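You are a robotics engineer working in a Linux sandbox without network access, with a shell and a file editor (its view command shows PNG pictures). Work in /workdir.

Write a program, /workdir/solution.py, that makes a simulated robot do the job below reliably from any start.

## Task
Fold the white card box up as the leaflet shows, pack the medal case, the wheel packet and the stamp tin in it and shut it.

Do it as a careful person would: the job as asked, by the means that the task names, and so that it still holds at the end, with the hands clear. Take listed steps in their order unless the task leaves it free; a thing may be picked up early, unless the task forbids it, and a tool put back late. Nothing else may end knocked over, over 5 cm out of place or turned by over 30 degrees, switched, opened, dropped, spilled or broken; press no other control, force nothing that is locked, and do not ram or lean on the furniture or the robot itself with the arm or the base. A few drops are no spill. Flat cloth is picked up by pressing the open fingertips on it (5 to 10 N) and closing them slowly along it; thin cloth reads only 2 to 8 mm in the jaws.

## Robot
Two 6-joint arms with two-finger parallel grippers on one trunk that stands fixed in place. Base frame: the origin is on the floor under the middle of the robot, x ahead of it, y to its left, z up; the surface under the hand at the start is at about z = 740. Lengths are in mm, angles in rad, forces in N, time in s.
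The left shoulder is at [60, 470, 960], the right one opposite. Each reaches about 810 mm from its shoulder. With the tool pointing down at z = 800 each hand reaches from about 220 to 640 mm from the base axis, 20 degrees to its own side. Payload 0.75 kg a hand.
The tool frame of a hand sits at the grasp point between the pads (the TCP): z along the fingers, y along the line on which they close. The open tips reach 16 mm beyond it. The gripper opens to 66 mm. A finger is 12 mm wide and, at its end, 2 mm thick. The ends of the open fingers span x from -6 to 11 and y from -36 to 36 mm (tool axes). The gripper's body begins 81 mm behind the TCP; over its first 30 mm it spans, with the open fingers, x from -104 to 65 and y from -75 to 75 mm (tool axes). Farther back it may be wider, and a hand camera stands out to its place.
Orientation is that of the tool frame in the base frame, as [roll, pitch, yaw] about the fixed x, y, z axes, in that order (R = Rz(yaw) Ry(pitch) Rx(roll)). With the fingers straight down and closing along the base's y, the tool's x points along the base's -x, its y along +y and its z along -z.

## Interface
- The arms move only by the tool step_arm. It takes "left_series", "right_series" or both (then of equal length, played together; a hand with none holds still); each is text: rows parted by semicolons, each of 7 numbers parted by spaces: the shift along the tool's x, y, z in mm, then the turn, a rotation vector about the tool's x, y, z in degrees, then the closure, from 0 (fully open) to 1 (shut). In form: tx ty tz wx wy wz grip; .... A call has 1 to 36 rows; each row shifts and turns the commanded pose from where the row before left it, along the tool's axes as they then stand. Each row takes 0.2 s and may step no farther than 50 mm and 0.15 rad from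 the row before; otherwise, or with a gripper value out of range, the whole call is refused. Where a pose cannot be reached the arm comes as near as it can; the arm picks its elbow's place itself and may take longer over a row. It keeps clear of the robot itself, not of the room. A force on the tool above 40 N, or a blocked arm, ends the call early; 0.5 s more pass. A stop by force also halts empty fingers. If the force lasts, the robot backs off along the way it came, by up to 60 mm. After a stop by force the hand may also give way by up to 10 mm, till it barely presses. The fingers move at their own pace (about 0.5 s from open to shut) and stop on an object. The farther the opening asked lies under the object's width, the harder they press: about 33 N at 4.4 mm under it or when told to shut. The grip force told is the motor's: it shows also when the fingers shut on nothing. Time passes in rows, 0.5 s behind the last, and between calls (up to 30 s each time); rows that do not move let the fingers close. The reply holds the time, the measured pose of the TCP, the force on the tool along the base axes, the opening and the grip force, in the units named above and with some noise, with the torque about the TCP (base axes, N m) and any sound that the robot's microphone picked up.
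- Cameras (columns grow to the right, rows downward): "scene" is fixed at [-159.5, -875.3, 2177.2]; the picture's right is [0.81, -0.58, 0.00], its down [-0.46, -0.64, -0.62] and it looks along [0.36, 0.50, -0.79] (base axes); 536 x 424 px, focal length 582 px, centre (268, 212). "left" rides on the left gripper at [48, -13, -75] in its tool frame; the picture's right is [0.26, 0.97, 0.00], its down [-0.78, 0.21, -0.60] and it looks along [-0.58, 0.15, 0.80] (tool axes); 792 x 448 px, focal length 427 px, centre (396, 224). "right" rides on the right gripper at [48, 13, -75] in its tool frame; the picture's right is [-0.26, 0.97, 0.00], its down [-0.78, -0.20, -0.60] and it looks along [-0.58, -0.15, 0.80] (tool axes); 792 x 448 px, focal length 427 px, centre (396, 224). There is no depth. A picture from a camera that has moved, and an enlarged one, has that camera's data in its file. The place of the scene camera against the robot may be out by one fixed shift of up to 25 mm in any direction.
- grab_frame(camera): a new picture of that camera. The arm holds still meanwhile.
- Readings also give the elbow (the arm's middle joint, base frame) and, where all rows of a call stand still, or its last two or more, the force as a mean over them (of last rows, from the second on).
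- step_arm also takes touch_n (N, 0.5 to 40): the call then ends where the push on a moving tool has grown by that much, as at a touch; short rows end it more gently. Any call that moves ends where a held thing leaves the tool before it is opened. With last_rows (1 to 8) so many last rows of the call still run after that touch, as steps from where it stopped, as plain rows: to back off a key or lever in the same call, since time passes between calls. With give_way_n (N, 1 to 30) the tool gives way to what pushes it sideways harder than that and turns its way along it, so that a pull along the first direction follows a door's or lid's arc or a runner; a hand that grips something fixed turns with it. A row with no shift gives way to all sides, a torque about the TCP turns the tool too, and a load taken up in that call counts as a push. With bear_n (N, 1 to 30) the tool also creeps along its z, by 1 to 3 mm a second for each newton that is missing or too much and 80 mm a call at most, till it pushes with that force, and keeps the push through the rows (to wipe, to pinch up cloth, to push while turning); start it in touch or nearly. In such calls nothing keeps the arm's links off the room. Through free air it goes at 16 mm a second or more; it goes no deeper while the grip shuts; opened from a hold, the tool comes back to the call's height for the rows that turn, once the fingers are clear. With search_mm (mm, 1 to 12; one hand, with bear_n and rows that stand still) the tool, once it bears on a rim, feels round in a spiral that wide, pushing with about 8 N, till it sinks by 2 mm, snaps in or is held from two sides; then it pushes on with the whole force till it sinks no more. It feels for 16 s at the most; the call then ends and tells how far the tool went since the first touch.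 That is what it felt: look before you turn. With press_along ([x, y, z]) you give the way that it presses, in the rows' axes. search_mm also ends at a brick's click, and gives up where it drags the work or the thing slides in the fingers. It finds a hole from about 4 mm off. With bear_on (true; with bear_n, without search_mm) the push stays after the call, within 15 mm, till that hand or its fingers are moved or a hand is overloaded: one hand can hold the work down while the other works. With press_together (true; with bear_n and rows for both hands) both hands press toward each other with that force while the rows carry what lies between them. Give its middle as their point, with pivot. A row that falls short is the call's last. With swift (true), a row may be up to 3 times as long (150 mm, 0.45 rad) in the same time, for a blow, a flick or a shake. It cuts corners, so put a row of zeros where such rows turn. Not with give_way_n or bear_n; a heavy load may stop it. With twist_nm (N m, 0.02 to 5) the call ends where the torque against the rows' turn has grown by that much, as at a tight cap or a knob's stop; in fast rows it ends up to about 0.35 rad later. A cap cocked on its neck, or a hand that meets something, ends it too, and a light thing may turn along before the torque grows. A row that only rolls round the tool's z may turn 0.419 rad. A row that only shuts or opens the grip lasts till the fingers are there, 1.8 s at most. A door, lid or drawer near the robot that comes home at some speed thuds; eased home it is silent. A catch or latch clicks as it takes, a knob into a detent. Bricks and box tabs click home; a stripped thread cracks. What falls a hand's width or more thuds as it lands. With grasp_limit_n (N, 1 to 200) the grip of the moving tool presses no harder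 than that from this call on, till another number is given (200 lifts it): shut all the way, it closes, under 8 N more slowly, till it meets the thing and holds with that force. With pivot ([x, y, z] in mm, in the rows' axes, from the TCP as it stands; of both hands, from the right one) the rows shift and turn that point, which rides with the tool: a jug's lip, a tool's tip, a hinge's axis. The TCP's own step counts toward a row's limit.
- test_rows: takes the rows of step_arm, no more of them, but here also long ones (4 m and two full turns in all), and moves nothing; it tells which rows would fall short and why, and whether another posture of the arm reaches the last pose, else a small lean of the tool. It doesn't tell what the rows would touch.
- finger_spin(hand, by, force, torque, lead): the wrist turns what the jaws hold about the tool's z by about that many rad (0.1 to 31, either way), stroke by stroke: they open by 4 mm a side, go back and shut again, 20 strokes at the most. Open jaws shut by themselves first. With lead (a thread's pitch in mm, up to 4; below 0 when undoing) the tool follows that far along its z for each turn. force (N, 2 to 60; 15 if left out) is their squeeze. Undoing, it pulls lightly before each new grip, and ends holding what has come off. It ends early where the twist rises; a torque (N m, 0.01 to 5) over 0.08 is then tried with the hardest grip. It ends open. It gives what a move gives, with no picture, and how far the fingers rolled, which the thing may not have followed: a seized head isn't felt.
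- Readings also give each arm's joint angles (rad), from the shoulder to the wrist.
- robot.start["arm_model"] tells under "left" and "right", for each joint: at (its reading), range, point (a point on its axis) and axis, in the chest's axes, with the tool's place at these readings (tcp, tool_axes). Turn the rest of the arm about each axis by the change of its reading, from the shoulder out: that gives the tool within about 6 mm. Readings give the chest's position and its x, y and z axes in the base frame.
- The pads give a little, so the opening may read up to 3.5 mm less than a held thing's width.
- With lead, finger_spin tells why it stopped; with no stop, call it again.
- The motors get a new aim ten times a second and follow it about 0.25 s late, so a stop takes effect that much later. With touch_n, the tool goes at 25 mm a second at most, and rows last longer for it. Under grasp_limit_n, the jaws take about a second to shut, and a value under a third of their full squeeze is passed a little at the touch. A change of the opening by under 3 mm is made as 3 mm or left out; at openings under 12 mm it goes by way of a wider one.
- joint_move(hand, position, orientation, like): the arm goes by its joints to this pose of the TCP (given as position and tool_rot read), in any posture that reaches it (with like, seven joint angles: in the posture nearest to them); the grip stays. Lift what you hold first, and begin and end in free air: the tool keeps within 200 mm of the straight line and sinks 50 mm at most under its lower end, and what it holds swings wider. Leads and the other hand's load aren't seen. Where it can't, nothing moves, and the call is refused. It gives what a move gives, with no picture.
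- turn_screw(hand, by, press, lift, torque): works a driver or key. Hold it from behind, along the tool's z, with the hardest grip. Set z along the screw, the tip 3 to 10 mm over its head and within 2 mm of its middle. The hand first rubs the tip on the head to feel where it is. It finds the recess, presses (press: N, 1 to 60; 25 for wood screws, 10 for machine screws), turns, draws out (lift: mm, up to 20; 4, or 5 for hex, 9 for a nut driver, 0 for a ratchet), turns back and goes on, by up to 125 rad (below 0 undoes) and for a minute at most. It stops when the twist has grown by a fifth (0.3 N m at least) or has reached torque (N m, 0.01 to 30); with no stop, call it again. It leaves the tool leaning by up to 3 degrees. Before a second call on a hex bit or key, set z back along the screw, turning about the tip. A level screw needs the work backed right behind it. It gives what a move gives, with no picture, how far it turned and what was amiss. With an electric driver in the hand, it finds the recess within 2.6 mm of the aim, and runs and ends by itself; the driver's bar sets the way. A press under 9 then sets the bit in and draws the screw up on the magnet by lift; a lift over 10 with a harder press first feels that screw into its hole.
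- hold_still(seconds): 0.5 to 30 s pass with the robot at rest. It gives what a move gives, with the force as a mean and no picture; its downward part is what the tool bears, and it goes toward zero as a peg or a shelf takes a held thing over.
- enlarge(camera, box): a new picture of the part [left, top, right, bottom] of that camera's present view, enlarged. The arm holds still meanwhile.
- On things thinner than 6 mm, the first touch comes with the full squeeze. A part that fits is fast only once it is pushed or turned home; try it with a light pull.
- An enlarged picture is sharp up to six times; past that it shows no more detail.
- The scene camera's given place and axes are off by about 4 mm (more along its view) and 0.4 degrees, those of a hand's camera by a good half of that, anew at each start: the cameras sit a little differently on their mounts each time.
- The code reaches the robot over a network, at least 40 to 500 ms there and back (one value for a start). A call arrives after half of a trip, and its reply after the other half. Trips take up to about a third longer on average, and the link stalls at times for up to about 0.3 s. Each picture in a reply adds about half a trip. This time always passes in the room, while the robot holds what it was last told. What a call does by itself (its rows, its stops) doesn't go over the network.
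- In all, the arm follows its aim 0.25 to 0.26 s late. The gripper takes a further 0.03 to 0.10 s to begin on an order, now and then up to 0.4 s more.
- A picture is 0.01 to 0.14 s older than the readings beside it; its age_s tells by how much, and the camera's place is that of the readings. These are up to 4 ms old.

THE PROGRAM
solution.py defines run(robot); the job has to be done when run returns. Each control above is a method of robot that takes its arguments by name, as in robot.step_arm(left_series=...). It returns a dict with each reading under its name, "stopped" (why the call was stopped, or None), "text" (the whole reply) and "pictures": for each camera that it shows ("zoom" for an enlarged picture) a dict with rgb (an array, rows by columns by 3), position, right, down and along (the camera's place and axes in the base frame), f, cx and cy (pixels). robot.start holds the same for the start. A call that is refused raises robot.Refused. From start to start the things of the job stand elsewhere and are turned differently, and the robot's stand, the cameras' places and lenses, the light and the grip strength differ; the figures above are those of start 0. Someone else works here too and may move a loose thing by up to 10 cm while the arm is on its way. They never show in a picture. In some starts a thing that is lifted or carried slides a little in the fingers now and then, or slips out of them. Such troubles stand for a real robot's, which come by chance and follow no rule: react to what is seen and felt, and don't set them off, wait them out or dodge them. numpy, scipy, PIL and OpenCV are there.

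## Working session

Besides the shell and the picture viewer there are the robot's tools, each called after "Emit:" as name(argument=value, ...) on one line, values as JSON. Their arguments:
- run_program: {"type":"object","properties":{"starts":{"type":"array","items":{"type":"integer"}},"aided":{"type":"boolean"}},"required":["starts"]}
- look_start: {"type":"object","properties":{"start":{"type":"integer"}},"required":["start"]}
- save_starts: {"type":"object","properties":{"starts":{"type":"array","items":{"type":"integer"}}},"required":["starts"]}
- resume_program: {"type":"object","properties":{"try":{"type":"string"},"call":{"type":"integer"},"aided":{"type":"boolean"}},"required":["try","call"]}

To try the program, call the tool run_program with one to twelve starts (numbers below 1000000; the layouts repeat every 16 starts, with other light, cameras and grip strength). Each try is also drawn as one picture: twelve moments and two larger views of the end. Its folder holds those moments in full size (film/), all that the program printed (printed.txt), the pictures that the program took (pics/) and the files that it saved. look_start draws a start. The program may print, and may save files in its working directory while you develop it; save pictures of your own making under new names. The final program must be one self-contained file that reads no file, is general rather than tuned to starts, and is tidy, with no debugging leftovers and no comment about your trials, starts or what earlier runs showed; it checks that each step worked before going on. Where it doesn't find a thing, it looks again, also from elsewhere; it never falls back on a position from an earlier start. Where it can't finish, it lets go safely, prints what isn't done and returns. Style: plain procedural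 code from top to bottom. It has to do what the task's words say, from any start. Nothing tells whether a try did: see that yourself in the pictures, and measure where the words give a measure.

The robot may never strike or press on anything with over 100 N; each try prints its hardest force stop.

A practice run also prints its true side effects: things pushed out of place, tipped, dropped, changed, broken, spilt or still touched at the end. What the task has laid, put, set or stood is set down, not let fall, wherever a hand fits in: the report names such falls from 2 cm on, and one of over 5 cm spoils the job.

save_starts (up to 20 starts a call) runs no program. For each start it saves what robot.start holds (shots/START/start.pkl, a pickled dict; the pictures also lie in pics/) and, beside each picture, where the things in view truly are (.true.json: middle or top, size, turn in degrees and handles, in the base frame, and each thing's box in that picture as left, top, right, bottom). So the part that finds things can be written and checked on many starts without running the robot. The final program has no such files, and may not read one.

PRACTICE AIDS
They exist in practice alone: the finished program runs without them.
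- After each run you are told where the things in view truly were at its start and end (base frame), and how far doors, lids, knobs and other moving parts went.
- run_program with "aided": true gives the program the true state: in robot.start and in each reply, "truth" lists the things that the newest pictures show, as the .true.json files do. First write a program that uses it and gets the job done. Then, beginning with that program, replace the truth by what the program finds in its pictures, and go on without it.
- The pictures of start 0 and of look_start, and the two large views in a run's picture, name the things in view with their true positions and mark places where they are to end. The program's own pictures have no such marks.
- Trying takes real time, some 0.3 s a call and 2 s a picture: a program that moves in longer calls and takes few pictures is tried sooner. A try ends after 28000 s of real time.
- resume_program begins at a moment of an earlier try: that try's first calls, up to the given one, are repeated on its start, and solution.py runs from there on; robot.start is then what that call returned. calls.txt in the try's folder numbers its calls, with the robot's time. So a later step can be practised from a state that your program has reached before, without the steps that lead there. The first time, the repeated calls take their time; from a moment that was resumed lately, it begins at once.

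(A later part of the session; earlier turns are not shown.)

Emit:
resume_program(try="055_start15", call=370, aided=true)

```text
start 15: the program ran to its end; ended at 1252 s after 47 calls; force stops 0; side effects: sale box lid is still touched; picture: runs/056_start15/film.png
truly, at the start (base frame, mm): white card box middle [417.0, 15.0, 741.0], turned 21.0 degrees; medal case middle [570.0, -329.0, 750.0], turned -107.0 degrees; white card box inside top [416.0, 17.0, 743.0], turned 21.0 degrees; wheel packet middle [283.0, 394.0, 750.0], turned -119.0 degrees; stamp tin middle [459.0, -278.0, 749.0], turned -36.0 degrees; white card box back wall middle [379.0, 114.0, 741.0], turned to -0.0 degrees (shut 90.0, open 0.0); white card box left back ear middle [276.0, 73.0, 741.0], turned to 0.0 degrees (shut 90.0, open 0.0); white card box left front ear middle [353.0, -125.0, 741.0], turned to -0.0 degrees (shut 90.0, open 0.0); white card box lid middle [342.0, 207.0, 741.0], turned to 0.0 degrees (shut 90.0, open 0.0); white card box left lid wing middle [248.0, 174.0, 741.0], turned to 0.0 degrees (shut 90.0, open 0.0); white card box left side middle [314.0, -25.0, 741.0], turned to 0.0 degrees (shut 90.0, open 0.0); white card box front wall middle [455.0, -83.0, 741.0], turned to -0.0 degrees (shut 90.0, open 0.0); white card box right back ear middle [482.0, 153.0, 741.0], turned to 0.0 degrees (shut 90.0, open 0.0); white card box wall top middle [465.0, -109.0, 741.0], turned to -0.0 degrees (shut 90.0, open 0.0); white card box inner wall middle [475.0, -134.0, 741.0], turned to 0.0 degrees (shut 90.0, open 0.0); white card box right lid wing middle [435.0, 247.0, 741.0], turned to 0.0 degrees (shut 90.0, open 0.0)
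truly, at the end (base frame, mm): white card box middle [418.0, -82.0, 742.0], turned 1.0 degrees; medal case middle [570.0, -329.0, 750.0], turned -107.0 degrees; white card box inside top [418.0, -80.0, 743.0], turned 1.0 degrees; wheel packet middle [283.0, 394.0, 750.0], turned -119.0 degrees; stamp tin middle [459.0, -278.0, 749.0], turned -36.0 degrees; white card box lid middle [413.0, 124.0, 741.0], turned to 0.0 degrees (shut 90.0, open 0.0); white card box lid flap middle [411.0, 201.0, 761.0], turned to 89.5 degrees (shut 90.0, open 0.0); white card box right lid wing middle [494.0, 129.0, 760.0], turned to 93.2 degrees (shut 90.0, open 0.0); white card box left lid wing middle [312.0, 125.0, 742.0], turned to 1.1 degrees (shut 90.0, open 0.0); white card box back wall middle [415.0, 24.0, 741.0], turned to -0.0 degrees (shut 90.0, open 0.0); white card box right back ear middle [475.0, -1.0, 765.0], turned to 86.9 degrees (shut 90.0, open 0.0); white card box right side middle [504.0, -80.0, 766.0], turned to 90.4 degrees (shut 90.0, open 0.0); white card box left side middle [331.0, -84.0, 766.0], turned to 89.1 degrees (shut 90.0, open 0.0); white card box inner wall middle [420.0, -157.0, 766.0], turned to 90.1 degrees (shut 90.0, open 0.0); white card box wall top middle [420.0, -160.0, 790.0], turned to 89.0 degrees (shut 90.0, open 0.0); white card box front wall middle [420.0, -164.0, 766.0], turned to 89.4 degrees (shut 90.0, open 0.0)
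truly, parts that move: white card box back wall turns from 90 (shut) to 0 (open) degrees: -0 at the start, -1.8 to 4.2 on the way, -0 at the end; white card box left back ear turns from 90 (shut) to 0 (open) degrees: 0 at the start, -20.5 to 161.5 on the way, 84.7 at the end; white card box left front ear turns from 90 (shut) to 0 (open) degrees: -0 at the start, -20.5 to 158.9 on the way, 89.6 at the end; white card box lid turns from 90 (shut) to 0 (open) degrees: 0 at the start, -0.8 to 0.2 on the way, 0 at the end; white card box left lid wing turns from 90 (shut) to 0 (open) degrees: 0 at the start, 0 to 9.5 on the way, 1.1 at the end; white card box left side turns from 90 (shut) to 0 (open) degrees: 0 at the start, 0 to 144.5 on the way, 89.1 at the end; white card box front wall turns from 90 (shut) to 0 (open) degrees: -0 at the start, -15.2 to 91.2 on the way, 89.4 at the end; white card box right back ear turns from 90 (shut) to 0 (open) degrees: 0 at the start, -24.2 to 166.7 on the way, 86.9 at the end
120.68572678277185 [ 15. 220.   0.]
30 -5 dn [ 1.1 -0.3  0.8] N6 [-4.9 -1.3  1.1] 0 N10 [ 0.3 -1.   0.8] 0 N14 [ 0.4 -1.3  0.8] 0 un [ 0.5 -1.1  0.7] 0 h4 [ 1.  -1.   0.3] 5 h8 [19.4  7.5  5.3] 1 h12 [20.6  7.3  4.6] 1 rest 1 (array([416., -80.]), 2.0)
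  !t=1192 left hand out of reach, approached as far as the arm can: row 2 (row 2: the arm would meet the other arm; short by 5.0 mm and 0.0 rad)
  !stop t=1193 stopped in row 1 (left hand): the arm was blocked (hand on the other arm); the commanded pose is now the measured one [('r', array([-1, -2,  4])), ('l', array([ 1, -2,  3]))]
  !stop t=1194 stopped in row 3 (left hand): the arm was blocked (hand on the other arm); the commanded pose is now the measured one [('r', array([-1, -1,  2])), ('l', array([ 2, -2, -1]))]
  !t=1196 left hand out of reach, approached as far as the arm can: row 2 (row 2: the arm would meet the other arm; short by 7.0 mm and 0.0 rad)
  !t=1196 left hand out of reach, approached as far as the arm can: row 1 (row 1: the arm would meet the other arm; short by 11.0 mm and 0.017 rad)
0 -5 dn [-2.2  2.   0.4] N6 [-12.2   1.8   0.4] 1 N10 [ 0. -0. -0.] 1 N14 [ 0.  0. -0.] 1 un [-2.9 -1.   3.8] 1 h4 [-2.6 -1.3  0. ] 1 h8 [-2.7 -1.2 -3.8] 1 h12 [-2.7 -1.1 -7.8] 1 rest 1 (array([418., -83.]), 1.0)
  !t=1212 left hand out of reach, approached as far as the arm can: row 3 (row 3: the arm would meet the robot's body; short by 7.0 mm and 0.0 rad)
30 5 dn [-15.4   5.2   8.7] N6 [-5.8 11.3  9.5] 1 N10 [ 4.5 13.5 11.1] 1 N14 [10.8 18.2 10.2] 1 un [ 2.6 11.6 11.4] 1 h4 [ 4.9  9.3 15.5] 1 h8 [ 5.   9.4 16.1] 1 h12 [ 3.5  9.2 15.2] 1 rest 1 (array([418., -82.]), 2.0)
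  !t=1239 left hand out of reach, approached as far as the arm can: row 6 (row 6: the arm would meet the robot's body; short by 4.0 mm and 0.017 rad)
0 8 dn [-15.8   5.2   7.3] N6 [-5.1  6.9  8.8] 1 N10 [2.1 9.8 9.2] 1 N14 [10.  12.4 10. ] 1 un [2.1 7.2 9.8] 1 h4 [ 4.8  2.5 15.3] 1 h8 [ 5.   2.3 16.3] 1 h12 [ 4.9  2.4 16.3] 1 rest 1 (array([418., -82.]), 1.0)
```

```bash
cd /workdir/runs; for d in 033 034 052 053 054; do echo "== $d"; cut -c1-260 ${d}_start15/printed.txt | head -22; done
```

```text
== 033
side- cost 9.8 right (-126, -40) [ 0.56 -0.32 -0.77] [45. 55.  0.] [ 0.17  0.   -0.98] 1.5
   88:101.8/None [ 9.2 -5.2  3. ] 118:126.0/None [ 7.  -4.5  0.1] 148:144.5/None [-1.5 -4.5 -0.5] rest 80.5/None (array([417.,  17.]), 23.0)
  box [417.  17.] 23 back ear+=-11 back ear-=-10 front ear+=-11 front ear-=-10 side+=85 side-=80
saved a 439.5
front ear+ cost 13.7 right (120, -110) [ 0.37  0.21 -0.91] [-35. 160.   0.] [-0.09  0.15 -0.98] 0.7
   35:9.5/112.8 [ 1.4  2.7 -1.9] 82:5.3/122.6 [ 4.9 -6.4  1.7] 130:0.7/115.1 [ 7.3 -3.6  7.9] rest 2.6/113.0 (array([417.,  17.]), 23.0)
   90:2.0/125.7 [2.5 2.6 3.8] 120:0.7/120.6 [ 6.  -1.8  5.7] 150:0.7/106.1 [ 9.  -6.8  8.8] rest 2.2/115.9 (array([417.,  17.]), 23.0)
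  box [417.  17.] 23 back ear+=-11 back ear-=-10 front ear+=2 front ear-=-10 side+=116 side-=80
front ear- cost 7.0 right (-120, -110) [ 0.    0.64 -0.77] [ 35. 160.   0.] [-0.09  0.15 -0.98] 0.9
   40:17.8/111.4 [ 0.4 -0.4  1. ] 90:18.3/123.7 [-3.8 -0.7  0.3] 140:1.5/115.5 [-4.9  3.3 -1.9] rest 2.2/115.8 (array([425.,  22.]), 25.0)
   93:4.4/122.7 [-2.3  2.   0.3] 126:0.5/119.4 [-3.8  3.5 -1.3] 160:0.5/106.9 [-6.3  3.7 -2.5] rest 2.2/115.3 (array([425.,  22.]), 25.0)
  box [425.  22.] 25 back ear+=-11 back ear-=-10 front ear+=2 front ear-=4 inner=1 side+=116 side-=115
saved b 532.9
== 034
slide left 1.1493587711277309 [0. 0. 0.] [ 0.21 -0.37 -0.91]
[409.29  -7.28] 1.318518694233346
  (side-~67)  (side+~74)  box [412.  -4.] 17 back ear+=-11 back ear-=-10 front ear+=-11 front ear-=-10 side+=85 side-=80
saved a 460.7
front ear+ cost 18.1 right (97, -128) [ 0.42  0.24 -0.87] [-35. 105.   0.] [ 0.15 -0.09 -0.98] 0.6
   35:20.5/101.9 [ 7.  -3.5  2.2] 82:33.3/114.5 [ 25.8 -38.5   7.8] 130:139.5/81.0 [4.9 2.  7.3] rest 72.4/80.9 (array([412.,  -5.]), 17.0)
   86:93.1/80.9 [3.9 1.3 2.4] 118:125.4/80.3 [4.2 1.2 7.6] 150:158.3/80.3 [ 5.3 -0.   6.3] rest 84.5/80.3 (array([412.,  -5.]), 17.0)
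  (side-~74)  (side+~67)  box [412.  -4.] 17 back ear+=-11 back ear-=-10 front=-1 front ear+=84 front ear-=-10 inner=1 side+=80 side-=80 top=1
front ear- cost 8.3 right (-97, -128) [ 0.    0.68 -0.73] [ 35. 105.   0.] [-0.09  0.15 -0.98] 1.1
   40:42.2/None [ 0.5 -0.5  0.5] 90:97.3/80.0 [ 0.1 -0.3 -0.3] 140:147.1/77.1 [-3.6  1.6 -2.1] rest 76.4/77.1 (array([413.,  -5.]), 17.0)
   90:100.6/77.1 [-2.9  2.3 -0.3] 125:132.5/77.1 [-1.7  2.5  0.9] 160:158.9/76.9 [-4.2 -0.9 -2.7] rest 86.0/76.3 (array([413.,  -5.]), 17.0)
  (side+~67)  box [412.  -4.] 17 back ear+=-11 back ear-=-10 front=-1 front ear+=84 front ear-=86 inner=1 side+=80 side-=76 top=1
saved b 571.0
== 052
wing+ cost 13.5 left -220 [-0.07 -0.71 -0.7 ] [-45. 200.   0.] [ 0.56  0.32 -0.77]
N 13 dn [ 5.6 -0.1  0.9] in [-2.4  2.1  1. ]  un [-2.7  2.1  1. ] [15 -2 -5]
   4 3/0 [-2.9  2.   3.6] [24 -4 -7]
   8 8/0 [-3.3  2.2  7. ] [18 -2 -7]
   12 10/0 [-3.4  2.3  8.7] [20 -3 -8]
   16 14/0 [-3.8  2.4 11.1] [25 -4 -9]
   24 23/0 [-5.6  2.4 17.3] [24 -3 -7]
   32 6/0 [-45.1 -23.5  12.8] [ 6 -3 -7]
   40 6/0 [-47.8 -21.2  11.5] [13 -6 -7]
rest 6 (array([408., -80.]), 1.0)
saved c 951.1
== 053
wing+ cost 13.5 left -220 [-0.07 -0.71 -0.7 ] [-45. 200.   0.] [ 0.56  0.32 -0.77] 0.9
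  dn [ 3.  -1.5  0.7] in [-2.6  1.3  1.3] 6/0 [-17.9  -6.   -1.6] rest 2 in [-2.8  0.7  1.2] 3 32 [1.  0.8 0.5] (array([409., -79.]), 2.0)
   60:48 [4.  0.8 2.1] 83:74 [3.3 0.9 5.8] 106:102 [-0.3  2.6  0.2] 129:127 [ 0.2  1.7 -0.3] 152:152 [-0.4  0.8 -0.6] 175:172 [ 0.2 -0.8  1.3] rest 93 (array([409., -79.]), 2.0)
  box [410. -84.] 1 back ear+=87 back ear-=85 front=89 front ear+=90 front ear-=90 inner=90 side+=90 side-=89 top=89 wing+=93
saved a 976.2
wing- cost 11.2 right 200 [ 0.08  0.59 -0.8 ] [ 15. 240.   0.] [-0.37 -0.21 -0.91] 1.9
  dn [-0.1  0.1 -0.9] in [ 3.1 -1.8 -1.1] 6/-0 [  1.4  -3.3 -15.3] rest 0 in [ 5.5 -2.9 -1. ] 0 10 [ -4.   -2.6 -13.9] (array([416., -79.]), 3.0)
   60:0 [13.2 -3.7 -1.9] 83:0 [10.3 -3.   3.8] 106:0 [ 9.9 -4.8 -0.6] 129:0 [ 1.4 -4.  -5.4] 152:0 [-7.1 -1.4 -7.9] 175:0 [-10.9   2.   -3.7] rest 0 (array([416., -79.]), 3.0)
  box [417. -84.] 2 back ear+=87 back ear-=85 front=89 front ear+=90 front ear-=90 inner=90 side+=90 side-=89 top=89 wing+=93
saved b 1031.4
flap cost 21.4 left 40 [ 0.   -0.1  -0.99] [-30. 205.   0.] [ 0.56  0.32 -0.77] 0.5
  dn [-3.1  2.6  0.5] in [-1.9 -1.5  0.5] 25/0 [ 0.7 -3.1 -1.5] rest 1 in [ 1.8 -3.6  0.7] 2 24 [ 1.9  2.7 -4.3] (array([414., -80.]), 2.0)
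   60:34 [ 1.9  8.8 -5.2] 83:80 [ 4.2 -1.5  3. ] 106:106 [ 1.1 -4.1  3.1] 129:129 [-1.6 -3.8  0.9] 152:155 [-2.4 -3.9 -1.3] 175:172 [-2.6 -1.5  1.5] rest 92 (array([413., -81.]), 1.0)
  box [414. -86.] 1 back ear+=87 back ear-=85 flap=92 front=89 front ear+=90 front ear-=90 inner=90 side+=90 side-=89 top=89 wing+=93
saved c 1089.0
== 054
left 330 0 [  4. 120.  55.] down [ 0.41  0.05 -0.63] up [ 1.57  0.74 -0.99] -0.4 0.9
left 430 0 [20. 96. 63.] down [ 0.18  0.17 -0.59] up [ 1.73  0.79 -0.7 ] 1.0 0.1
left 530 0 [40. 63. 77.] down [ 0.06  0.32 -0.35] up [ 2.34  0.41 -0.16] 1.9 -3.3
left 560 40 [25. 99. 17.] down [ 0.3   0.04 -0.16] up [2.13 0.33 0.  ] 0.4 -2.5
left 640 40 [39. 74. 28.] down [ 0.28 -0.29  0.46] up [2.48 0.22 0.06] 1.7 -5.9
left 700 45 [51. 55. 30.] down [ 0.59 -0.58  0.43] up [ 2.8   0.23 -0.16] 0.3 -10.0
right 330 0 [  4. 120.  56.] down [-0.25 -0.14  0.53] up [0.99 0.63 0.  ] 2.0 2.8
right 430 0 [21. 95. 64.] down [-0.45  0.36 -0.  ] up [ 1.31  0.59 -0.11] 1.5 0.9
right 530 0 [40. 63. 77.] down [ 0.06 -0.03  0.35] up [ 1.69  1.04 -0.52] -1.0 -5.1
right 560 40 [26. 98. 17.] down [ 0.07 -0.32  0.67] up [1.79 0.35 0.27] -0.2 -3.0
right 640 40 [40. 74. 27.] down [-0.02 -0.07  0.43] up [ 1.7   1.16 -0.23] -0.5 -7.2
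right 700 45 [51. 55. 30.] down [ 0.15 -0.03  0.51] up [ 2.16  0.82 -0.07] -3.2 -11.3
```

```bash
cd /workdir/dev; cat >> x_lib.py <<'E'
def slip_test(name,P,shift,spots,trials,Hf=17):
    H=other_hand(P); _,n,along,L=crease(name); side_dir=along*np.sign(along@rot_z(-state['box'][2])@(box_frame(state['box'])[1]-shoulder(P)))
    def tool(side,tilt):
        Q=rot(np.radians(tilt)*np.cross(UP,n))
        return min((axes(Q@lean(side,side_dir),r*Q@n) for r in(1,-1)),key=lambda T:judge(P,[(pad_at(outside(name,0,L,shift)[0],T,-n,30),[])])[0])
    js=[judge(P,[(pad_at(outside(name,0,L,shift)[0],tool(s,t),-n,30),[])]) for s,t,N in trials]
    cost,grip,_=choose_hold(H,[(0,s) for s in spots],standing(state['folds']),np.vstack([j[1] for j in js])); print(name,[round(j[0]) for j in js],round(cost),grip[0]); assert cost<25
    hold=lambda z=3,f=0,fx=0: hold_pose(grip,z,fx*n-f*UP)
    go(H,hold(100)); move(H,hold(14)); trim(H); move(H,hold(),hold(3,Hf),step=3)
    for side,tilt,N in trials:
        T=tool(side,tilt)
        def flat(out,h,f=0,dn=0): return pad_at(outside(name,0,L+out,shift)[0]+h*UP,T,-n,30,-f*n-dn*UP)
        def arc(a,f,t): p,r,i=outside(name,a,L,shift); return pad_at(p,T,-n,30,-f*r+t*i)
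        go(P,flat(8,60)); move(P,flat(8,12)); trim(P)
        move(P,flat(8,0),flat(8,0,0,7),step=3)
        both(3,**{H:[hold(3,Hf,4)],P:[flat(0,0,10,5)]}); o='%d %d N%d in %s'%(side,tilt,N,err(P))
        both(3,**{H:[hold(3,Hf,N*.4)],P:[flat(0,0,N,0)]})
        for a in range(3,23,3):
            move(P,arc(a,N,a*.15),step=1); o+=' %s(%.0f)'%(ff(name),err(P)[2])
            if np.linalg.norm(err(P)[:2])>9: o+=' slip'; break
        both(3,**{H:[hold(3,Hf)],P:[arc(a,0,0),flat(8,25),flat(8,60)]}); print(o,'rest',ff(name))
    both(6,**{H:[hold(),hold(100)],P:[flat(8,100)]}); cheat()
E
cat x_lib.py > x1.py; cat >> x1.py <<'E'
def run(robot):
    load(robot)
    slip_test('wing-','right',200,[vec(x,y,0) for x in(50,35,15) for y in(200,220,240)],[(38,6,6),(38,-6,6),(38,-18,6),(38,20,6)])
E
./mk.sh x1.py 055 b; python3 dry.py v | head -3
```

```text
dry ok 81.00000000000003
wing- [3, 2, 8, 20] 1 [ 35. 220.   0.]
38 6 N6 in [ 50.3 -25.3  -4.9] ?(14) slip rest ?resume 055_start15 ['370', '1145.8', 's', 'step_arm'] 1145.8
```

Emit:
resume_program(try="055_start15", call=370, aided=true)

```text
start 15: the program ran to its end; ended at 1254 s after 48 calls; force stops 0; side effects: none; picture: runs/057_start15/film.png
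truly, at the start (base frame, mm): white card box middle [417.0, 15.0, 741.0], turned 21.0 degrees; medal case middle [570.0, -329.0, 750.0], turned -107.0 degrees; white card box inside top [416.0, 17.0, 743.0], turned 21.0 degrees; wheel packet middle [283.0, 394.0, 750.0], turned -119.0 degrees; stamp tin middle [459.0, -278.0, 749.0], turned -36.0 degrees; white card box back wall middle [379.0, 114.0, 741.0], turned to -0.0 degrees (shut 90.0, open 0.0); white card box left back ear middle [276.0, 73.0, 741.0], turned to 0.0 degrees (shut 90.0, open 0.0); white card box left front ear middle [353.0, -125.0, 741.0], turned to -0.0 degrees (shut 90.0, open 0.0); white card box lid middle [342.0, 207.0, 741.0], turned to 0.0 degrees (shut 90.0, open 0.0); white card box left lid wing middle [248.0, 174.0, 741.0], turned to 0.0 degrees (shut 90.0, open 0.0); white card box left side middle [314.0, -25.0, 741.0], turned to 0.0 degrees (shut 90.0, open 0.0); white card box front wall middle [455.0, -83.0, 741.0], turned to -0.0 degrees (shut 90.0, open 0.0); white card box right back ear middle [482.0, 153.0, 741.0], turned to 0.0 degrees (shut 90.0, open 0.0); white card box wall top middle [465.0, -109.0, 741.0], turned to -0.0 degrees (shut 90.0, open 0.0); white card box inner wall middle [475.0, -134.0, 741.0], turned to 0.0 degrees (shut 90.0, open 0.0); white card box right lid wing middle [435.0, 247.0, 741.0], turned to 0.0 degrees (shut 90.0, open 0.0)
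truly, at the end (base frame, mm): white card box middle [447.0, -84.0, 742.0], turned 8.0 degrees; medal case middle [570.0, -329.0, 750.0], turned -107.0 degrees; white card box inside top [447.0, -82.0, 743.0], turned 8.0 degrees; wheel packet middle [283.0, 394.0, 750.0], turned -119.0 degrees; stamp tin middle [459.0, -278.0, 749.0], turned -36.0 degrees; white card box lid flap middle [408.0, 196.0, 761.0], turned to 89.5 degrees (shut 90.0, open 0.0); white card box wall top middle [458.0, -162.0, 790.0], turned to 89.0 degrees (shut 90.0, open 0.0); white card box front wall middle [458.0, -165.0, 766.0], turned to 89.4 degrees (shut 90.0, open 0.0); white card box inner wall middle [457.0, -158.0, 766.0], turned to 90.1 degrees (shut 90.0, open 0.0); white card box left side middle [362.0, -96.0, 766.0], turned to 91.6 degrees (shut 90.0, open 0.0); white card box left lid wing middle [319.0, 109.0, 742.0], turned to 0.1 degrees (shut 90.0, open 0.0); white card box lid middle [419.0, 120.0, 741.0], turned to 0.2 degrees (shut 90.0, open 0.0); white card box right lid wing middle [498.0, 134.0, 760.0], turned to 93.2 degrees (shut 90.0, open 0.0)
truly, parts that move: white card box back wall turns from 90 (shut) to 0 (open) degrees: -0 at the start, -4.2 to 2.6 on the way, -0.2 at the end; white card box left back ear turns from 90 (shut) to 0 (open) degrees: 0 at the start, 0 to 0 on the way, 0 at the end; white card box left front ear turns from 90 (shut) to 0 (open) degrees: -0 at the start, -0 to -0 on the way, -0 at the end; white card box lid turns from 90 (shut) to 0 (open) degrees: 0 at the start, 0 to 5 on the way, 0.2 at the end; white card box left lid wing turns from 90 (shut) to 0 (open) degrees: 0 at the start, 0 to 6 on the way, 0.1 at the end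; white card box left side turns from 90 (shut) to 0 (open) degrees: 0 at the start, 0 to 91.6 on the way, 91.6 at the end; white card box front wall turns from 90 (shut) to 0 (open) degrees: -0 at the start, -0 to 89.4 on the way, 89.4 at the end; white card box right back ear turns from 90 (shut) to 0 (open) degrees: 0 at the start, 0 to 86.9 on the way, 86.9 at the end
wing- [3, 2, 8, 20] 1 [ 35. 220.   0.]
38 6 N6 in [ 2.7 -0.2 -1. ] 0(-3) 3(-3) 6(-3) 0(5) slip rest 0
38 -6 N6 in [-1.8  5.5  5.4] 0(4) -0(2) -0(-0) -0(-2) -0(-3) -0(-4) -0(-2) rest 0
38 -18 N6 in [-1.9  7.3 11.6] 0(10) -0(8) -0(6) -0(4) -0(2) -0(2) slip rest 0
38 20 N6 in [10.1 -1.3 -0.1] 0(-2) slip rest 0
  box [448. -89.] 7 back ear+=87 back ear-=85 flap=90 front=89 front ear+=90 front ear-=90 inner=90 side+=90 side-=92 top=89 wing+=93
```

```bash
cd /workdir/dev; cat x_lib.py > x1.py; cat >> x1.py <<'E'
def run(robot):
    load(robot)
    slip_test('flap','left',0,[vec(x,y,0) for x in(0,20) for y in(205,220)],[(0,6,6),(0,12,6),(0,25,6),(0,45,6),(20,6,6),(0,6,9)])
E
sed -i 's/assert cost<25/assert cost<30/' x1.py; ./mk.sh x1.py 009 cal; python3 dry.py v | head -3; cd ../runs; for d in 022 024 025 026 027 028 029; do echo == $d; grep -o "N=[0-9]*" ${d}_start15/solution.py | tr '\n' ' '; cut -c1-200 ${d}_start15/printed.txt | head -4; done
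```

```text
    with contextlib.redirect_stdout(out): g['run'](Fake())
                                          ~~~~~~~~^^^^^^^^
== 022
[hold] t=136 l tip [10.4 42.2  5. ] err [ 0.4 -2.7  1. ] F [-1.  2. 23.] op 66 sq 0| box [417, 15, 741] 21 tilt 0 
dn [-141.9  -18.9    0.7] F [-5. -4.  8.] 0.0
push [-127.7  -26.1    1.3] F [-17.  -6.   6.] 0.6
arc 8 [-126.5  -26.1    3.1] F [ 0.  5. -9.] 2.9
== 024
[hold] t=136 l tip [-74.6 -11.7   4.9] err [ 0.4 -1.6  0.8] F [ 0.  3. 23.] op 66 sq 0| box [417, 15, 741] 21 tilt 0 
dn [-106.  -143.1    0.3] F [ 1. -1.  6.] 0.0
push [-106.8 -138.3    0.3] F [-11.  -9.   6.] -0.0
arc 8 [-105.8 -138.2    6.6] F [ 4. -2. -8.] 5.7
== 025
dn [-102.7 -144.1    1.3] F [-4. -1.  5.] 2.4
push [-105.  -129.6    0.9] F [-3. -2.  4.] 8.7
30 [-106.9 -120.8   22.3] F [ 1. -0. -7.] 31.6
off [-103.3 -129.9    4.6] F [-4. -1.  4.] 12.9
== 026
[hold] t=136 l tip [45.8 18.1  5. ] err [ 0.8 -1.8  1. ] F [ 5.  0. 24.] op 66 sq 0| box [417, 15, 741] 21 tilt 0 
Traceback (most recent call last):
== 027
[hold] t=136 l tip [45.8 18.1  5. ] err [ 0.8 -1.8  1. ] F [ 5.  0. 24.] op 66 sq 0| box [417, 15, 741] 21 tilt 0 
dn [-138.4  -18.3   45.3] F [1. 2. 4.] FL [ 4. -1. 24.] 0.0 [417.0, 15.0] 21.0
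push [-121.7  -33.2   47.8] F [-5. -7.  2.] FL [ 2.  2. 23.] 0.0 [417.0, 15.0] 21.0
arc 8 [-118.9  -33.    54.3] F [ 2.  1. -6.] FL [ 1.  3. 23.] 0.0 [417.0, 15.0] 21.0
== 028
20 -100 [263. -56. 950.] [ 1.08  0.69  1.62 -0.41  0.61 -0.53] every row is in reach
dict_keys(['stopped', 'text', 'every row is in reach', 'truth', 'pictures'])
20 -140 [226. -71. 950.] [ 1.14  0.62  1.76 -0.48  0.56 -0.4 ] every row is in reach
20 -170 [198. -82. 950.] [ 1.2   0.58  1.85 -0.53  0.53 -0.29] right hand would fall short: row 1 (row 1: the arm would meet the robot's body; short by 21.0 mm and 0.017 rad; no clear posture reaches 
== 029
side- tilt 5 lean 0 N 15: x 98.7 z 13.6 F[-9 -6  2] H[ 5 14 27] | 4:0.0 8:0.0 rest 0.0 (array([421.,  -3.]), 22.0)
side- tilt 5 lean 0 N 15: x 98.5 z 14.9 F[-8 -7  4] H[10  0 24] | 4:0.0 8:0.0 rest 0.0 (array([421.,  -4.]), 22.0)
side+ tilt 5 lean 25 N 15: x 101.9 z 7.7 F[ 15 -11  -1] H[-10  -2  21] | 4:-0.0 8:-0.0 rest 0.0 (array([421.,  -6.]), 22.0)
side+ tilt 5 lean 25 N 15: x 101.9 z 7.3 F[12 -6 -1] H[ 0  1 24] | 4:-0.0 8:-0.0 rest 0.0 (array([421.,  -6.]), 22.0)resume 009_start15 ['52', '126.4', 's', 'step_arm'] 126.4
```

```bash
cd /workdir/dev; python3 dry.py v | tail -8 | cut -c1-200; cd ../runs; for d in 022 023 024 030 031 032; do echo == $d; cut -c1-220 ${d}_start15/printed.txt | head -12; done
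```

```text
    slip_test('flap','left',0,[vec(x,y,0) for x in(0,20) for y in(205,220)],[(0,6,6),(0,12,6),(0,25,6),(0,45,6),(20,6,6),(0,6,9)])
    ~~~~~~~~~^^^^^^^^^^^^^^^^^^^^^^^^^^^^^^^^^^^^^^^^^^^^^^^^^^^^^^^^^^^^^^^^^^^^^^^^^^^^^^^^^^^^^^^^^^^^^^^^^^^^^^^^^^^^^^^^^^^^^
  File "/workdir/solution.py", line 1092, in slip_test
    cost,grip,_=choose_hold(H,[(0,s) for s in spots],standing(state['folds']),np.vstack([j[1] for j in js])); print(name,[round(j[0]) for j in js],round(cost),grip[0]); assert cost<30
                                                                                                                                                   ~~~~~^^^^^^
OverflowError: cannot convert float infinity to integer


== 022
[hold] t=136 l tip [10.4 42.2  5. ] err [ 0.4 -2.7  1. ] F [-1.  2. 23.] op 66 sq 0| box [417, 15, 741] 21 tilt 0 
dn [-141.9  -18.9    0.7] F [-5. -4.  8.] 0.0
push [-127.7  -26.1    1.3] F [-17.  -6.   6.] 0.6
arc 8 [-126.5  -26.1    3.1] F [ 0.  5. -9.] 2.9
arc 16 [-126.1  -25.7    8.7] F [ -1.   4. -12.] 9.5
arc 24 [-111.9  -34.6   20.4] F [ 0.  0. -8.] -0.0
arc 32 [-111.5  -34.    24.8] F [ 1. -1. -8.] -0.0
arc 40 [-110.4  -32.4   28.9] F [-1.  0. -7.] 0.0
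arc 50 [-109.   -31.8   32.1] F [-0. -0. -6.] 0.0
off [-144.8  -20.6   38.3] F [ 8.  6. -5.] 0.0
3s [-144.8  -20.6   38.3] F [ 8.  6. -6.] 0.0
saved a 161.5
== 023
r (0, 0, -18) [-159.6 -158.6    0.2] [-0.6 -0.4 21.3]
r (5, 0, -18) [-159.4 -158.8    0.1] [-10.   -1.6  25.1]
r (9, 0, -18) [-159.3 -159.1    0.1] [-10.2   0.   25.9]
r (-5, 0, -18) [-159.6 -158.4    0.3] [11.8  3.2 18.1]
r (-9, 0, -18) [-159.8 -158.3    0.2] [14.3  2.6 16.9]
r (0, 5, -18) [-159.6 -158.4    0.2] [ 4.1 -3.9 24.2]
r (0, 9, -18) [-159.6 -158.2    0.2] [ 3.6 -8.7 22.4]
r (0, -5, -18) [-160.  -159.     0.2] [ 2.6  6.  18.5]
r (0, -9, -18) [-160.1 -159.1   -0.2] [-3.4  8.9 19.6]
r (0, 0, -18) [-159.9 -158.6   -0.2] [-3.9 -0.1 20.4]
r (0, 0, -24) [-159.8 -158.6   -0.2] [ 3.3  0.3 27.6]
r (0, 0, -12) [-159.9 -158.7   -0. ] [-3.8 -1.9 16.4]
== 024
[hold] t=136 l tip [-74.6 -11.7   4.9] err [ 0.4 -1.6  0.8] F [ 0.  3. 23.] op 66 sq 0| box [417, 15, 741] 21 tilt 0 
dn [-106.  -143.1    0.3] F [ 1. -1.  6.] 0.0
push [-106.8 -138.3    0.3] F [-11.  -9.   6.] -0.0
arc 8 [-105.8 -138.2    6.6] F [ 4. -2. -8.] 5.7
arc 16 [-106.1 -136.7   15.7] F [ 3. -2. -7.] 14.7
arc 24 [-110.5 -125.3   22.6] F [ 0.  0. -7.] 3.0
arc 32 [-109.3 -122.8   31.6] F [ 1.  0. -7.] 3.0
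arc 40 [-109.4 -118.2   37.4] F [ 1.  0. -8.] 3.0
arc 50 [-110.5 -112.7   43.6] F [ 1. -1. -8.] 3.0
off [-106.8 -148.7   50.1] F [10.  3. -4.] 3.0
3s [-106.8 -148.7   50.1] F [10.  4. -6.] 3.0
to 70 [-105.2  -92.7   33.1] F [-0. -0. -6.] 2.4
== 030
side- cost 18.2 right -45 [ 0.1   0.   -0.99] [ 0. 55.  0.] [-0.56 -0.32 -0.77] 1.3s
  x 133.2 z -0.5, x 133.0 z -0.4 F[-21  -8  10] H[ 4 11 26] | 4:0.5 8:3.9 12:7.0 16:11.0 20:12.4 25:17.0 30:23.0 rest 5.7 (array([424.,  17.]), 24.0)
  x 131.1 z -0.3, x 124.0 z 0.7 F[-15  -5   3] H[ 9 -2 21] | 4:8.8 8:13.2 12:16.2 16:20.9 20:24.9 25:29.3 30:32.7 rest 6.6 (array([424.,  17.]), 24.0)
side+ cost 4.0 left -45 [-0.09 -0.45 -0.89] [  0. -55.   0.] [ 0.    0.42 -0.91] 0.3s
  x 136.0 z 7.8, x 107.5 z 8.1 F[6 2 9] H[-10  -2  22] | 4:0.0 8:0.0 rest -0.0 (array([425.,  17.]), 24.0)
  x 140.1 z 5.0, x 129.1 z 5.0 F[12  7  3] H[-5 -1 25] | 4:-0.0 8:-0.0 rest -0.0 (array([416.,  16.]), 30.0)
== 031
side- cost 7.0 right 20 [ 0.1   0.   -0.99] [45. 55.  0.] [-0.32 -0.56 -0.77]
  err [ 1.  -0.5  1. ] [-0.6 -0.4 -0.4]
  err [ 1.3 -2.2  1.5] [0.1 0.6 0.7]
  dn [-1.8 -0.9 -0.7] in [ 2.7 -1.9 -0.5] un [ 2.9 -1.9 -0.4] 8:2.8 16:7.5 24:15.0 32:22.2 40:30.6 rest 9.6 (array([419.,  15.]), 21.0)
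   20:15.1 [ 3.1 -2.8  1. ] 35:28.9 [ 1.9 -2.6  0.1] 50:52.2 [ 5.6 -1.   4.4] 65:76.3 [12.3 -1.2  7.5] 80:87.0 [ 8.9 -1.2  4.8] 95:101.7 [ 8.  -1.6  3.6] 110:115.6 [ 7.9 -3.1  1.4] 125:129.0 [ 6.7 -4.9 -0.2] 135:137.1 [ 
  box [418.  16.] 21 front ear-=-1
saved a 189.0
side+ cost 4.5 left -45 [-0.09 -0.45 -0.89] [-45.  30.   0.] [ 0.64  0.   -0.77]
  err [ 1.6 -0.6  1.2] [-3.5  3.2 -3.6]
  err [ 1.8 -0.1  2.4] [-1.7 -0.2 -1.4]
  dn [ 2.  -1.5  1. ] in [-2.7  2.1  1.1] un [-2.7  2.4  1.3] 8:2.9 16:9.3 24:16.4 32:25.1 40:32.6 rest 10.1 (array([416.,  18.]), 22.0)
   20:15.1 [-2.4 -0.7  1.2] 35:29.3 [-0.8 -0.7  0.8] 50:42.2 [ 1.4 -0.8  0. ] 65:58.3 [ 1.6 -1.1  1.9] 80:93.4 [-13.3  -5.   -1.4] 95:121.9 [-19.5  -4.1  -6. ] 110:134.3 [-18.4  -2.9  -6.4] 125:136.5 [-10.3  -2.6  -3.1] 
== 032
side+ cost 2.0 left -40 [-0.32 -0.56 -0.77] [-45.  55.   0.] [ 0.21  0.37 -0.91] 0.8
  top 138 wait 0: 137.9 [-3.6 -1.   2.9] rest 79.4 79.4 (array([415.,  16.]), 22.0)
  top 138 wait 20: 137.5 [-3.6 -0.9  3. ] 138.6 rest 82.0 82.0 (array([415.,  16.]), 23.0)
  top 150 wait 0: 140.0 [2.9 0.  6.6] rest 82.6 82.6 (array([415.,  16.]), 23.0)
  top 160 wait 0: 142.1 [ 8.1 -0.1 10. ] rest 83.5 83.5 (array([415.,  16.]), 23.0)
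  top 170 wait 0: 145.8 [12.  -0.5 12.6] rest 85.5 85.5 (array([415.,  16.]), 23.0)
  box [415.  17.] 23 back ear+=-11 back ear-=-1 front ear+=-11 front ear-=-1 side+=86 side-=58
saved a 401.0
```

```bash
cd /workdir/dev; python3 - <<'E'
s=open('x_lib.py').read()
s=s.replace("""move(P,arc(a,N,a*.15),step=1); o+=' %s(%.0f)'%(ff(name),err(P)[2])
            if np.linalg.norm(err(P)[:2])>9: o+=' slip'; break""","""move(P,arc(a,N,a*.15),step=1)
            def rec(): w=truth()[1].get(name,0); return ' %.1f(%.1f)'%(w,tipb(P)[2]-z0-L*np.sin(np.radians(w)))
            o+=rec()
            if a==9: still(8); o+=' wait'+rec()
            if np.linalg.norm(err(P)[:2])>9: o+=' slip'; break""").replace("""P:[flat(0,0,N,0)]})
        for a in range(3,23,3):""","""P:[flat(0,0,N,0)]}); z0=tipb(P)[2]
        for a in range(3,23,3):""")
open('x_lib.py','w').write(s)
E
cat x_lib.py > x1.py; cat >> x1.py <<'E'
def run(robot):
    load(robot)
    slip_test('wing-','right',200,[vec(x,y,0) for x in(50,35,15) for y in(200,220,240)],[(38,6,9),(38,6,14),(30,3,9),(38,14,9)])
    name='wing+'; tg=(112,225)
    cost,P,tg,T,grip=plan_push(name,[93,130,165],[tg],[vec(x,y,0) for x in(-45,-25) for y in(200,220)],state['folds']); H=other_hand(P); print(cost,P)
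    def arc(a,f=0,up=0):
        p,i,_=poke({**state['folds'],name:a},name,tg,T); return at(p+up*UP,T,0,f*i)
    go(H,hold_pose(grip,100)); go(P,arc(75,0,80))
    both(6,**{H:[hold_pose(grip,10)],P:[arc(75,0,0)]}); trim(H,P); move(H,hold_pose(grip),hold_pose(grip,3,-15*UP),step=3)
    for a in(85,100,115,130,145,160,145,130,115,100,85):
        move(P,arc(a),step=3); q=read_joints(P); d=inverse(P,*state['command'][P],like=q,strict=False)-q
        w=truth()[1].get(name,0); i=rot_z(state['box'][2])@outside(name,w,30,0)[2]
        print(a,round(w),'F %.1f'%(d[0]/give(P,q,i)[0]),end=' | ')
E
./mk.sh x1.py 055 b; python3 dry.py v | head -3
```

```text
dry ok 117.89999999999999
wing- [3, 3, 2, 12] 1 [ 35. 220.   0.]
38 6 N9 in [ 50.3 -25.3  -4.9] 0.0(12.2) slip rest ?resume 055_start15 ['370', '1145.8', 's', 'step_arm'] 1145.8
/workdir/solution.py:1123: RuntimeWarning: divide by zero encountered in scalar divide
  print(a,round(w),'F %.1f'%(d[0]/give(P,q,i)[0]),end=' | ')
```

Emit:
resume_program(try="055_start15", call=370, aided=true)

```text
start 15: the program ran to its end; ended at 1334 s after 70 calls; force stops 0; side effects: sale box lid is still touched; picture: runs/058_start15/film.png
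truly, at the start (base frame, mm): white card box middle [417.0, 15.0, 741.0], turned 21.0 degrees; medal case middle [570.0, -329.0, 750.0], turned -107.0 degrees; white card box inside top [416.0, 17.0, 743.0], turned 21.0 degrees; wheel packet middle [283.0, 394.0, 750.0], turned -119.0 degrees; stamp tin middle [459.0, -278.0, 749.0], turned -36.0 degrees; white card box back wall middle [379.0, 114.0, 741.0], turned to -0.0 degrees (shut 90.0, open 0.0); white card box left back ear middle [276.0, 73.0, 741.0], turned to 0.0 degrees (shut 90.0, open 0.0); white card box left front ear middle [353.0, -125.0, 741.0], turned to -0.0 degrees (shut 90.0, open 0.0); white card box lid middle [342.0, 207.0, 741.0], turned to 0.0 degrees (shut 90.0, open 0.0); white card box left lid wing middle [248.0, 174.0, 741.0], turned to 0.0 degrees (shut 90.0, open 0.0); white card box left side middle [314.0, -25.0, 741.0], turned to 0.0 degrees (shut 90.0, open 0.0); white card box front wall middle [455.0, -83.0, 741.0], turned to -0.0 degrees (shut 90.0, open 0.0); white card box right back ear middle [482.0, 153.0, 741.0], turned to 0.0 degrees (shut 90.0, open 0.0); white card box wall top middle [465.0, -109.0, 741.0], turned to -0.0 degrees (shut 90.0, open 0.0); white card box inner wall middle [475.0, -134.0, 741.0], turned to 0.0 degrees (shut 90.0, open 0.0); white card box right lid wing middle [435.0, 247.0, 741.0], turned to 0.0 degrees (shut 90.0, open 0.0)
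truly, at the end (base frame, mm): white card box middle [419.0, -81.0, 742.0], turned 2.0 degrees; medal case middle [570.0, -329.0, 750.0], turned -107.0 degrees; white card box inside top [419.0, -80.0, 743.0], turned 2.0 degrees; wheel packet middle [283.0, 394.0, 750.0], turned -119.0 degrees; stamp tin middle [459.0, -278.0, 749.0], turned -36.0 degrees; white card box right lid wing middle [493.0, 130.0, 760.0], turned to 93.3 degrees (shut 90.0, open 0.0); white card box left lid wing middle [312.0, 125.0, 742.0], turned to 0.4 degrees (shut 90.0, open 0.0); white card box lid middle [412.0, 125.0, 741.0], turned to 0.0 degrees (shut 90.0, open 0.0); white card box lid flap middle [410.0, 201.0, 761.0], turned to 89.5 degrees (shut 90.0, open 0.0); white card box back wall middle [416.0, 24.0, 741.0], turned to -0.0 degrees (shut 90.0, open 0.0); white card box left back ear middle [356.0, -3.0, 766.0], turned to 84.7 degrees (shut 90.0, open 0.0); white card box right back ear middle [476.0, 0.0, 765.0], turned to 86.9 degrees (shut 90.0, open 0.0); white card box left side middle [332.0, -84.0, 766.0], turned to 89.1 degrees (shut 90.0, open 0.0); white card box right side middle [505.0, -79.0, 766.0], turned to 90.4 degrees (shut 90.0, open 0.0); leaflet middle [720.0, -14.0, 873.0], turned -76.0 degrees; white card box inner wall middle [421.0, -156.0, 766.0], turned to 90.1 degrees (shut 90.0, open 0.0)
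truly, parts that move: white card box back wall turns from 90 (shut) to 0 (open) degrees: -0 at the start, -0 to -0 on the way, -0 at the end; white card box left back ear turns from 90 (shut) to 0 (open) degrees: 0 at the start, 0 to 84.7 on the way, 84.7 at the end; white card box left front ear turns from 90 (shut) to 0 (open) degrees: -0 at the start, -0 to -0 on the way, -0 at the end; white card box lid turns from 90 (shut) to 0 (open) degrees: 0 at the start, 0 to 0 on the way, 0 at the end; white card box left lid wing turns from 90 (shut) to 0 (open) degrees: 0 at the start, 0 to 12.2 on the way, 0.4 at the end; white card box left side turns from 90 (shut) to 0 (open) degrees: 0 at the start, 0 to 89.1 on the way, 89.1 at the end; white card box front wall turns from 90 (shut) to 0 (open) degrees: -0 at the start, -0 to 89.4 on the way, 89.4 at the end; white card box right back ear turns from 90 (shut) to 0 (open) degrees: 0 at the start, 0 to 86.9 on the way, 86.9 at the end
wing- [3, 3, 2, 12] 1 [ 35. 220.   0.]
38 6 N9 in [ 3.   0.  -0.7] 0.6(-0.3) 1.0(-0.3) 5.0(-0.2) wait 5.3(-0.1) 8.9(-0.3) 11.1(-0.0) 0.0(19.1) slip rest 0
38 6 N14 in [ 3.3 -0.7 -0.9] 0.4(0.1) 2.5(0.2) 3.9(-0.1) wait 3.9(-0.1) 5.1(-0.1) 7.3(0.0) 9.5(0.0) 12.2(0.1) rest 0
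30 3 N9 in [ 4.1 -0.3  0.1] 0.3(-0.1) 5.3(-0.1) 8.3(-0.1) wait 8.3(-0.1) 0.5(17.1) slip rest 0
38 14 N9 in [ 4.6 -0.1 -0.5] 0.3(0.0) 7.6(0.2) 8.5(0.4) wait 8.5(0.5) 0.4(14.3) slip rest 0
  box [420. -86.] 1 back ear+=87 back ear-=85 flap=90 front=89 front ear+=90 front ear-=90 inner=90 side+=90 side-=89 top=89 wing+=93
99.01894937195227 left
85 93 F 0.9 | 100 93 F 1.2 | 115 105 F 1.8 | 130 116 F 2.2 | 145 130 F 2.7 | 160 138 F 4.0 | 145 127 F 1.6 | 130 114 F 1.0 | 115 110 F -0.4 | 100 96 F -0.3 | 85 93 F -0.2 |
```

```bash
cd /workdir/dev
cat x_lib.py > x1.py; cat >> x1.py <<'E'
def run(robot):
    import io,contextlib
    begin(robot); state.update(goods={},leaflet=[],folds={},seen={})
    with contextlib.redirect_stdout(io.StringIO()): calibrate()
    save('cal')
    plans=[(plan_raise(n,[(0,s) for s in(-40,0,40)],[vec(-sg*45,y,0) for y in(-55,-25,0,25,55)],{}),n) for n,sg in(('side+',1),('side-',-1))]
    (cost,P,shift,T,grip),name=min(plans,key=lambda p:p[0][0]); H=other_hand(P); print(name,round(cost),P,np.round(T[:,2],2)); Hf=19
    _,n,along,L=crease(name)
    hold=lambda z=3,f=0,fx=0: hold_pose(grip,z,fx*n-f*UP)
    def flat(out,h,f=0,dn=0): return pad_at(outside(name,0,L+out,shift)[0]+h*UP,T,-n,30,-f*n-dn*UP)
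    def arc(a,f,t,drop=0,up=0):
        p,r,i=outside(name,a,L,shift); p=p-drop*UP if a<=90 else outside(name,a,L-drop,shift)[0]
        return pad_at(p+up*UP,T,-n,30,-f*r+t*i)
    go(H,hold(100)); move(H,hold(14)); trim(H); move(H,hold(),hold(3,Hf),step=3)
    for N in(7,13,18):
        go(P,flat(8,60)); move(P,flat(8,12)); trim(P)
        move(P,flat(8,0),flat(8,0,0,7),step=3)
        both(3,**{H:[hold(3,Hf,5)],P:[flat(0,0,10,5)]})
        both(3,**{H:[hold(3,Hf,N*.6)],P:[flat(0,0,N,0)]}); o='N%d in %s'%(N,err(P)); up=0; slip=False
        for a in range(4,45,4):
            move(P,arc(a,N,a*.1,0,up),step=1.5); o+=' '+ff(name); up=np.clip(up+.5*(-err(P)[2]-up),0,15)
            if np.linalg.norm(err(P)[:2])>14: o+=' slip'; slip=True; break
        both(3,**{H:[hold(3,Hf)],P:[arc(a,0,0),flat(8,35),flat(8,50)]}); print(o,'rest',ff(name),true_box())
        if truth()[1].get(name,0)>5: break
    else: return
    move(P,flat(8,2),step=4); both(3,**{H:[hold(3,Hf,3)],P:[flat(0,2,6)]}); move(P,arc(20,6,2,6),arc(32,6,2,7),arc(44,4,2,8),step=3); o=ff(name); e=NO_PUSH
    for a in np.linspace(60,140,5):
        e=follow(P,[arc(a,0,4*min(1,a/120),9)],8,.5,e); o+=' %d:%s'%(a,ff(name))
    both(4,**{H:[hold(3,Hf)],P:[arc(a,0,0,9) for a in np.linspace(140,50,6)]}); print(o,'rest',ff(name))
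    both(6,**{H:[hold(),hold(100)],P:[flat(0,50),flat(0,100)]})
E
./mk.sh x1.py
```

```text
(no output)
```

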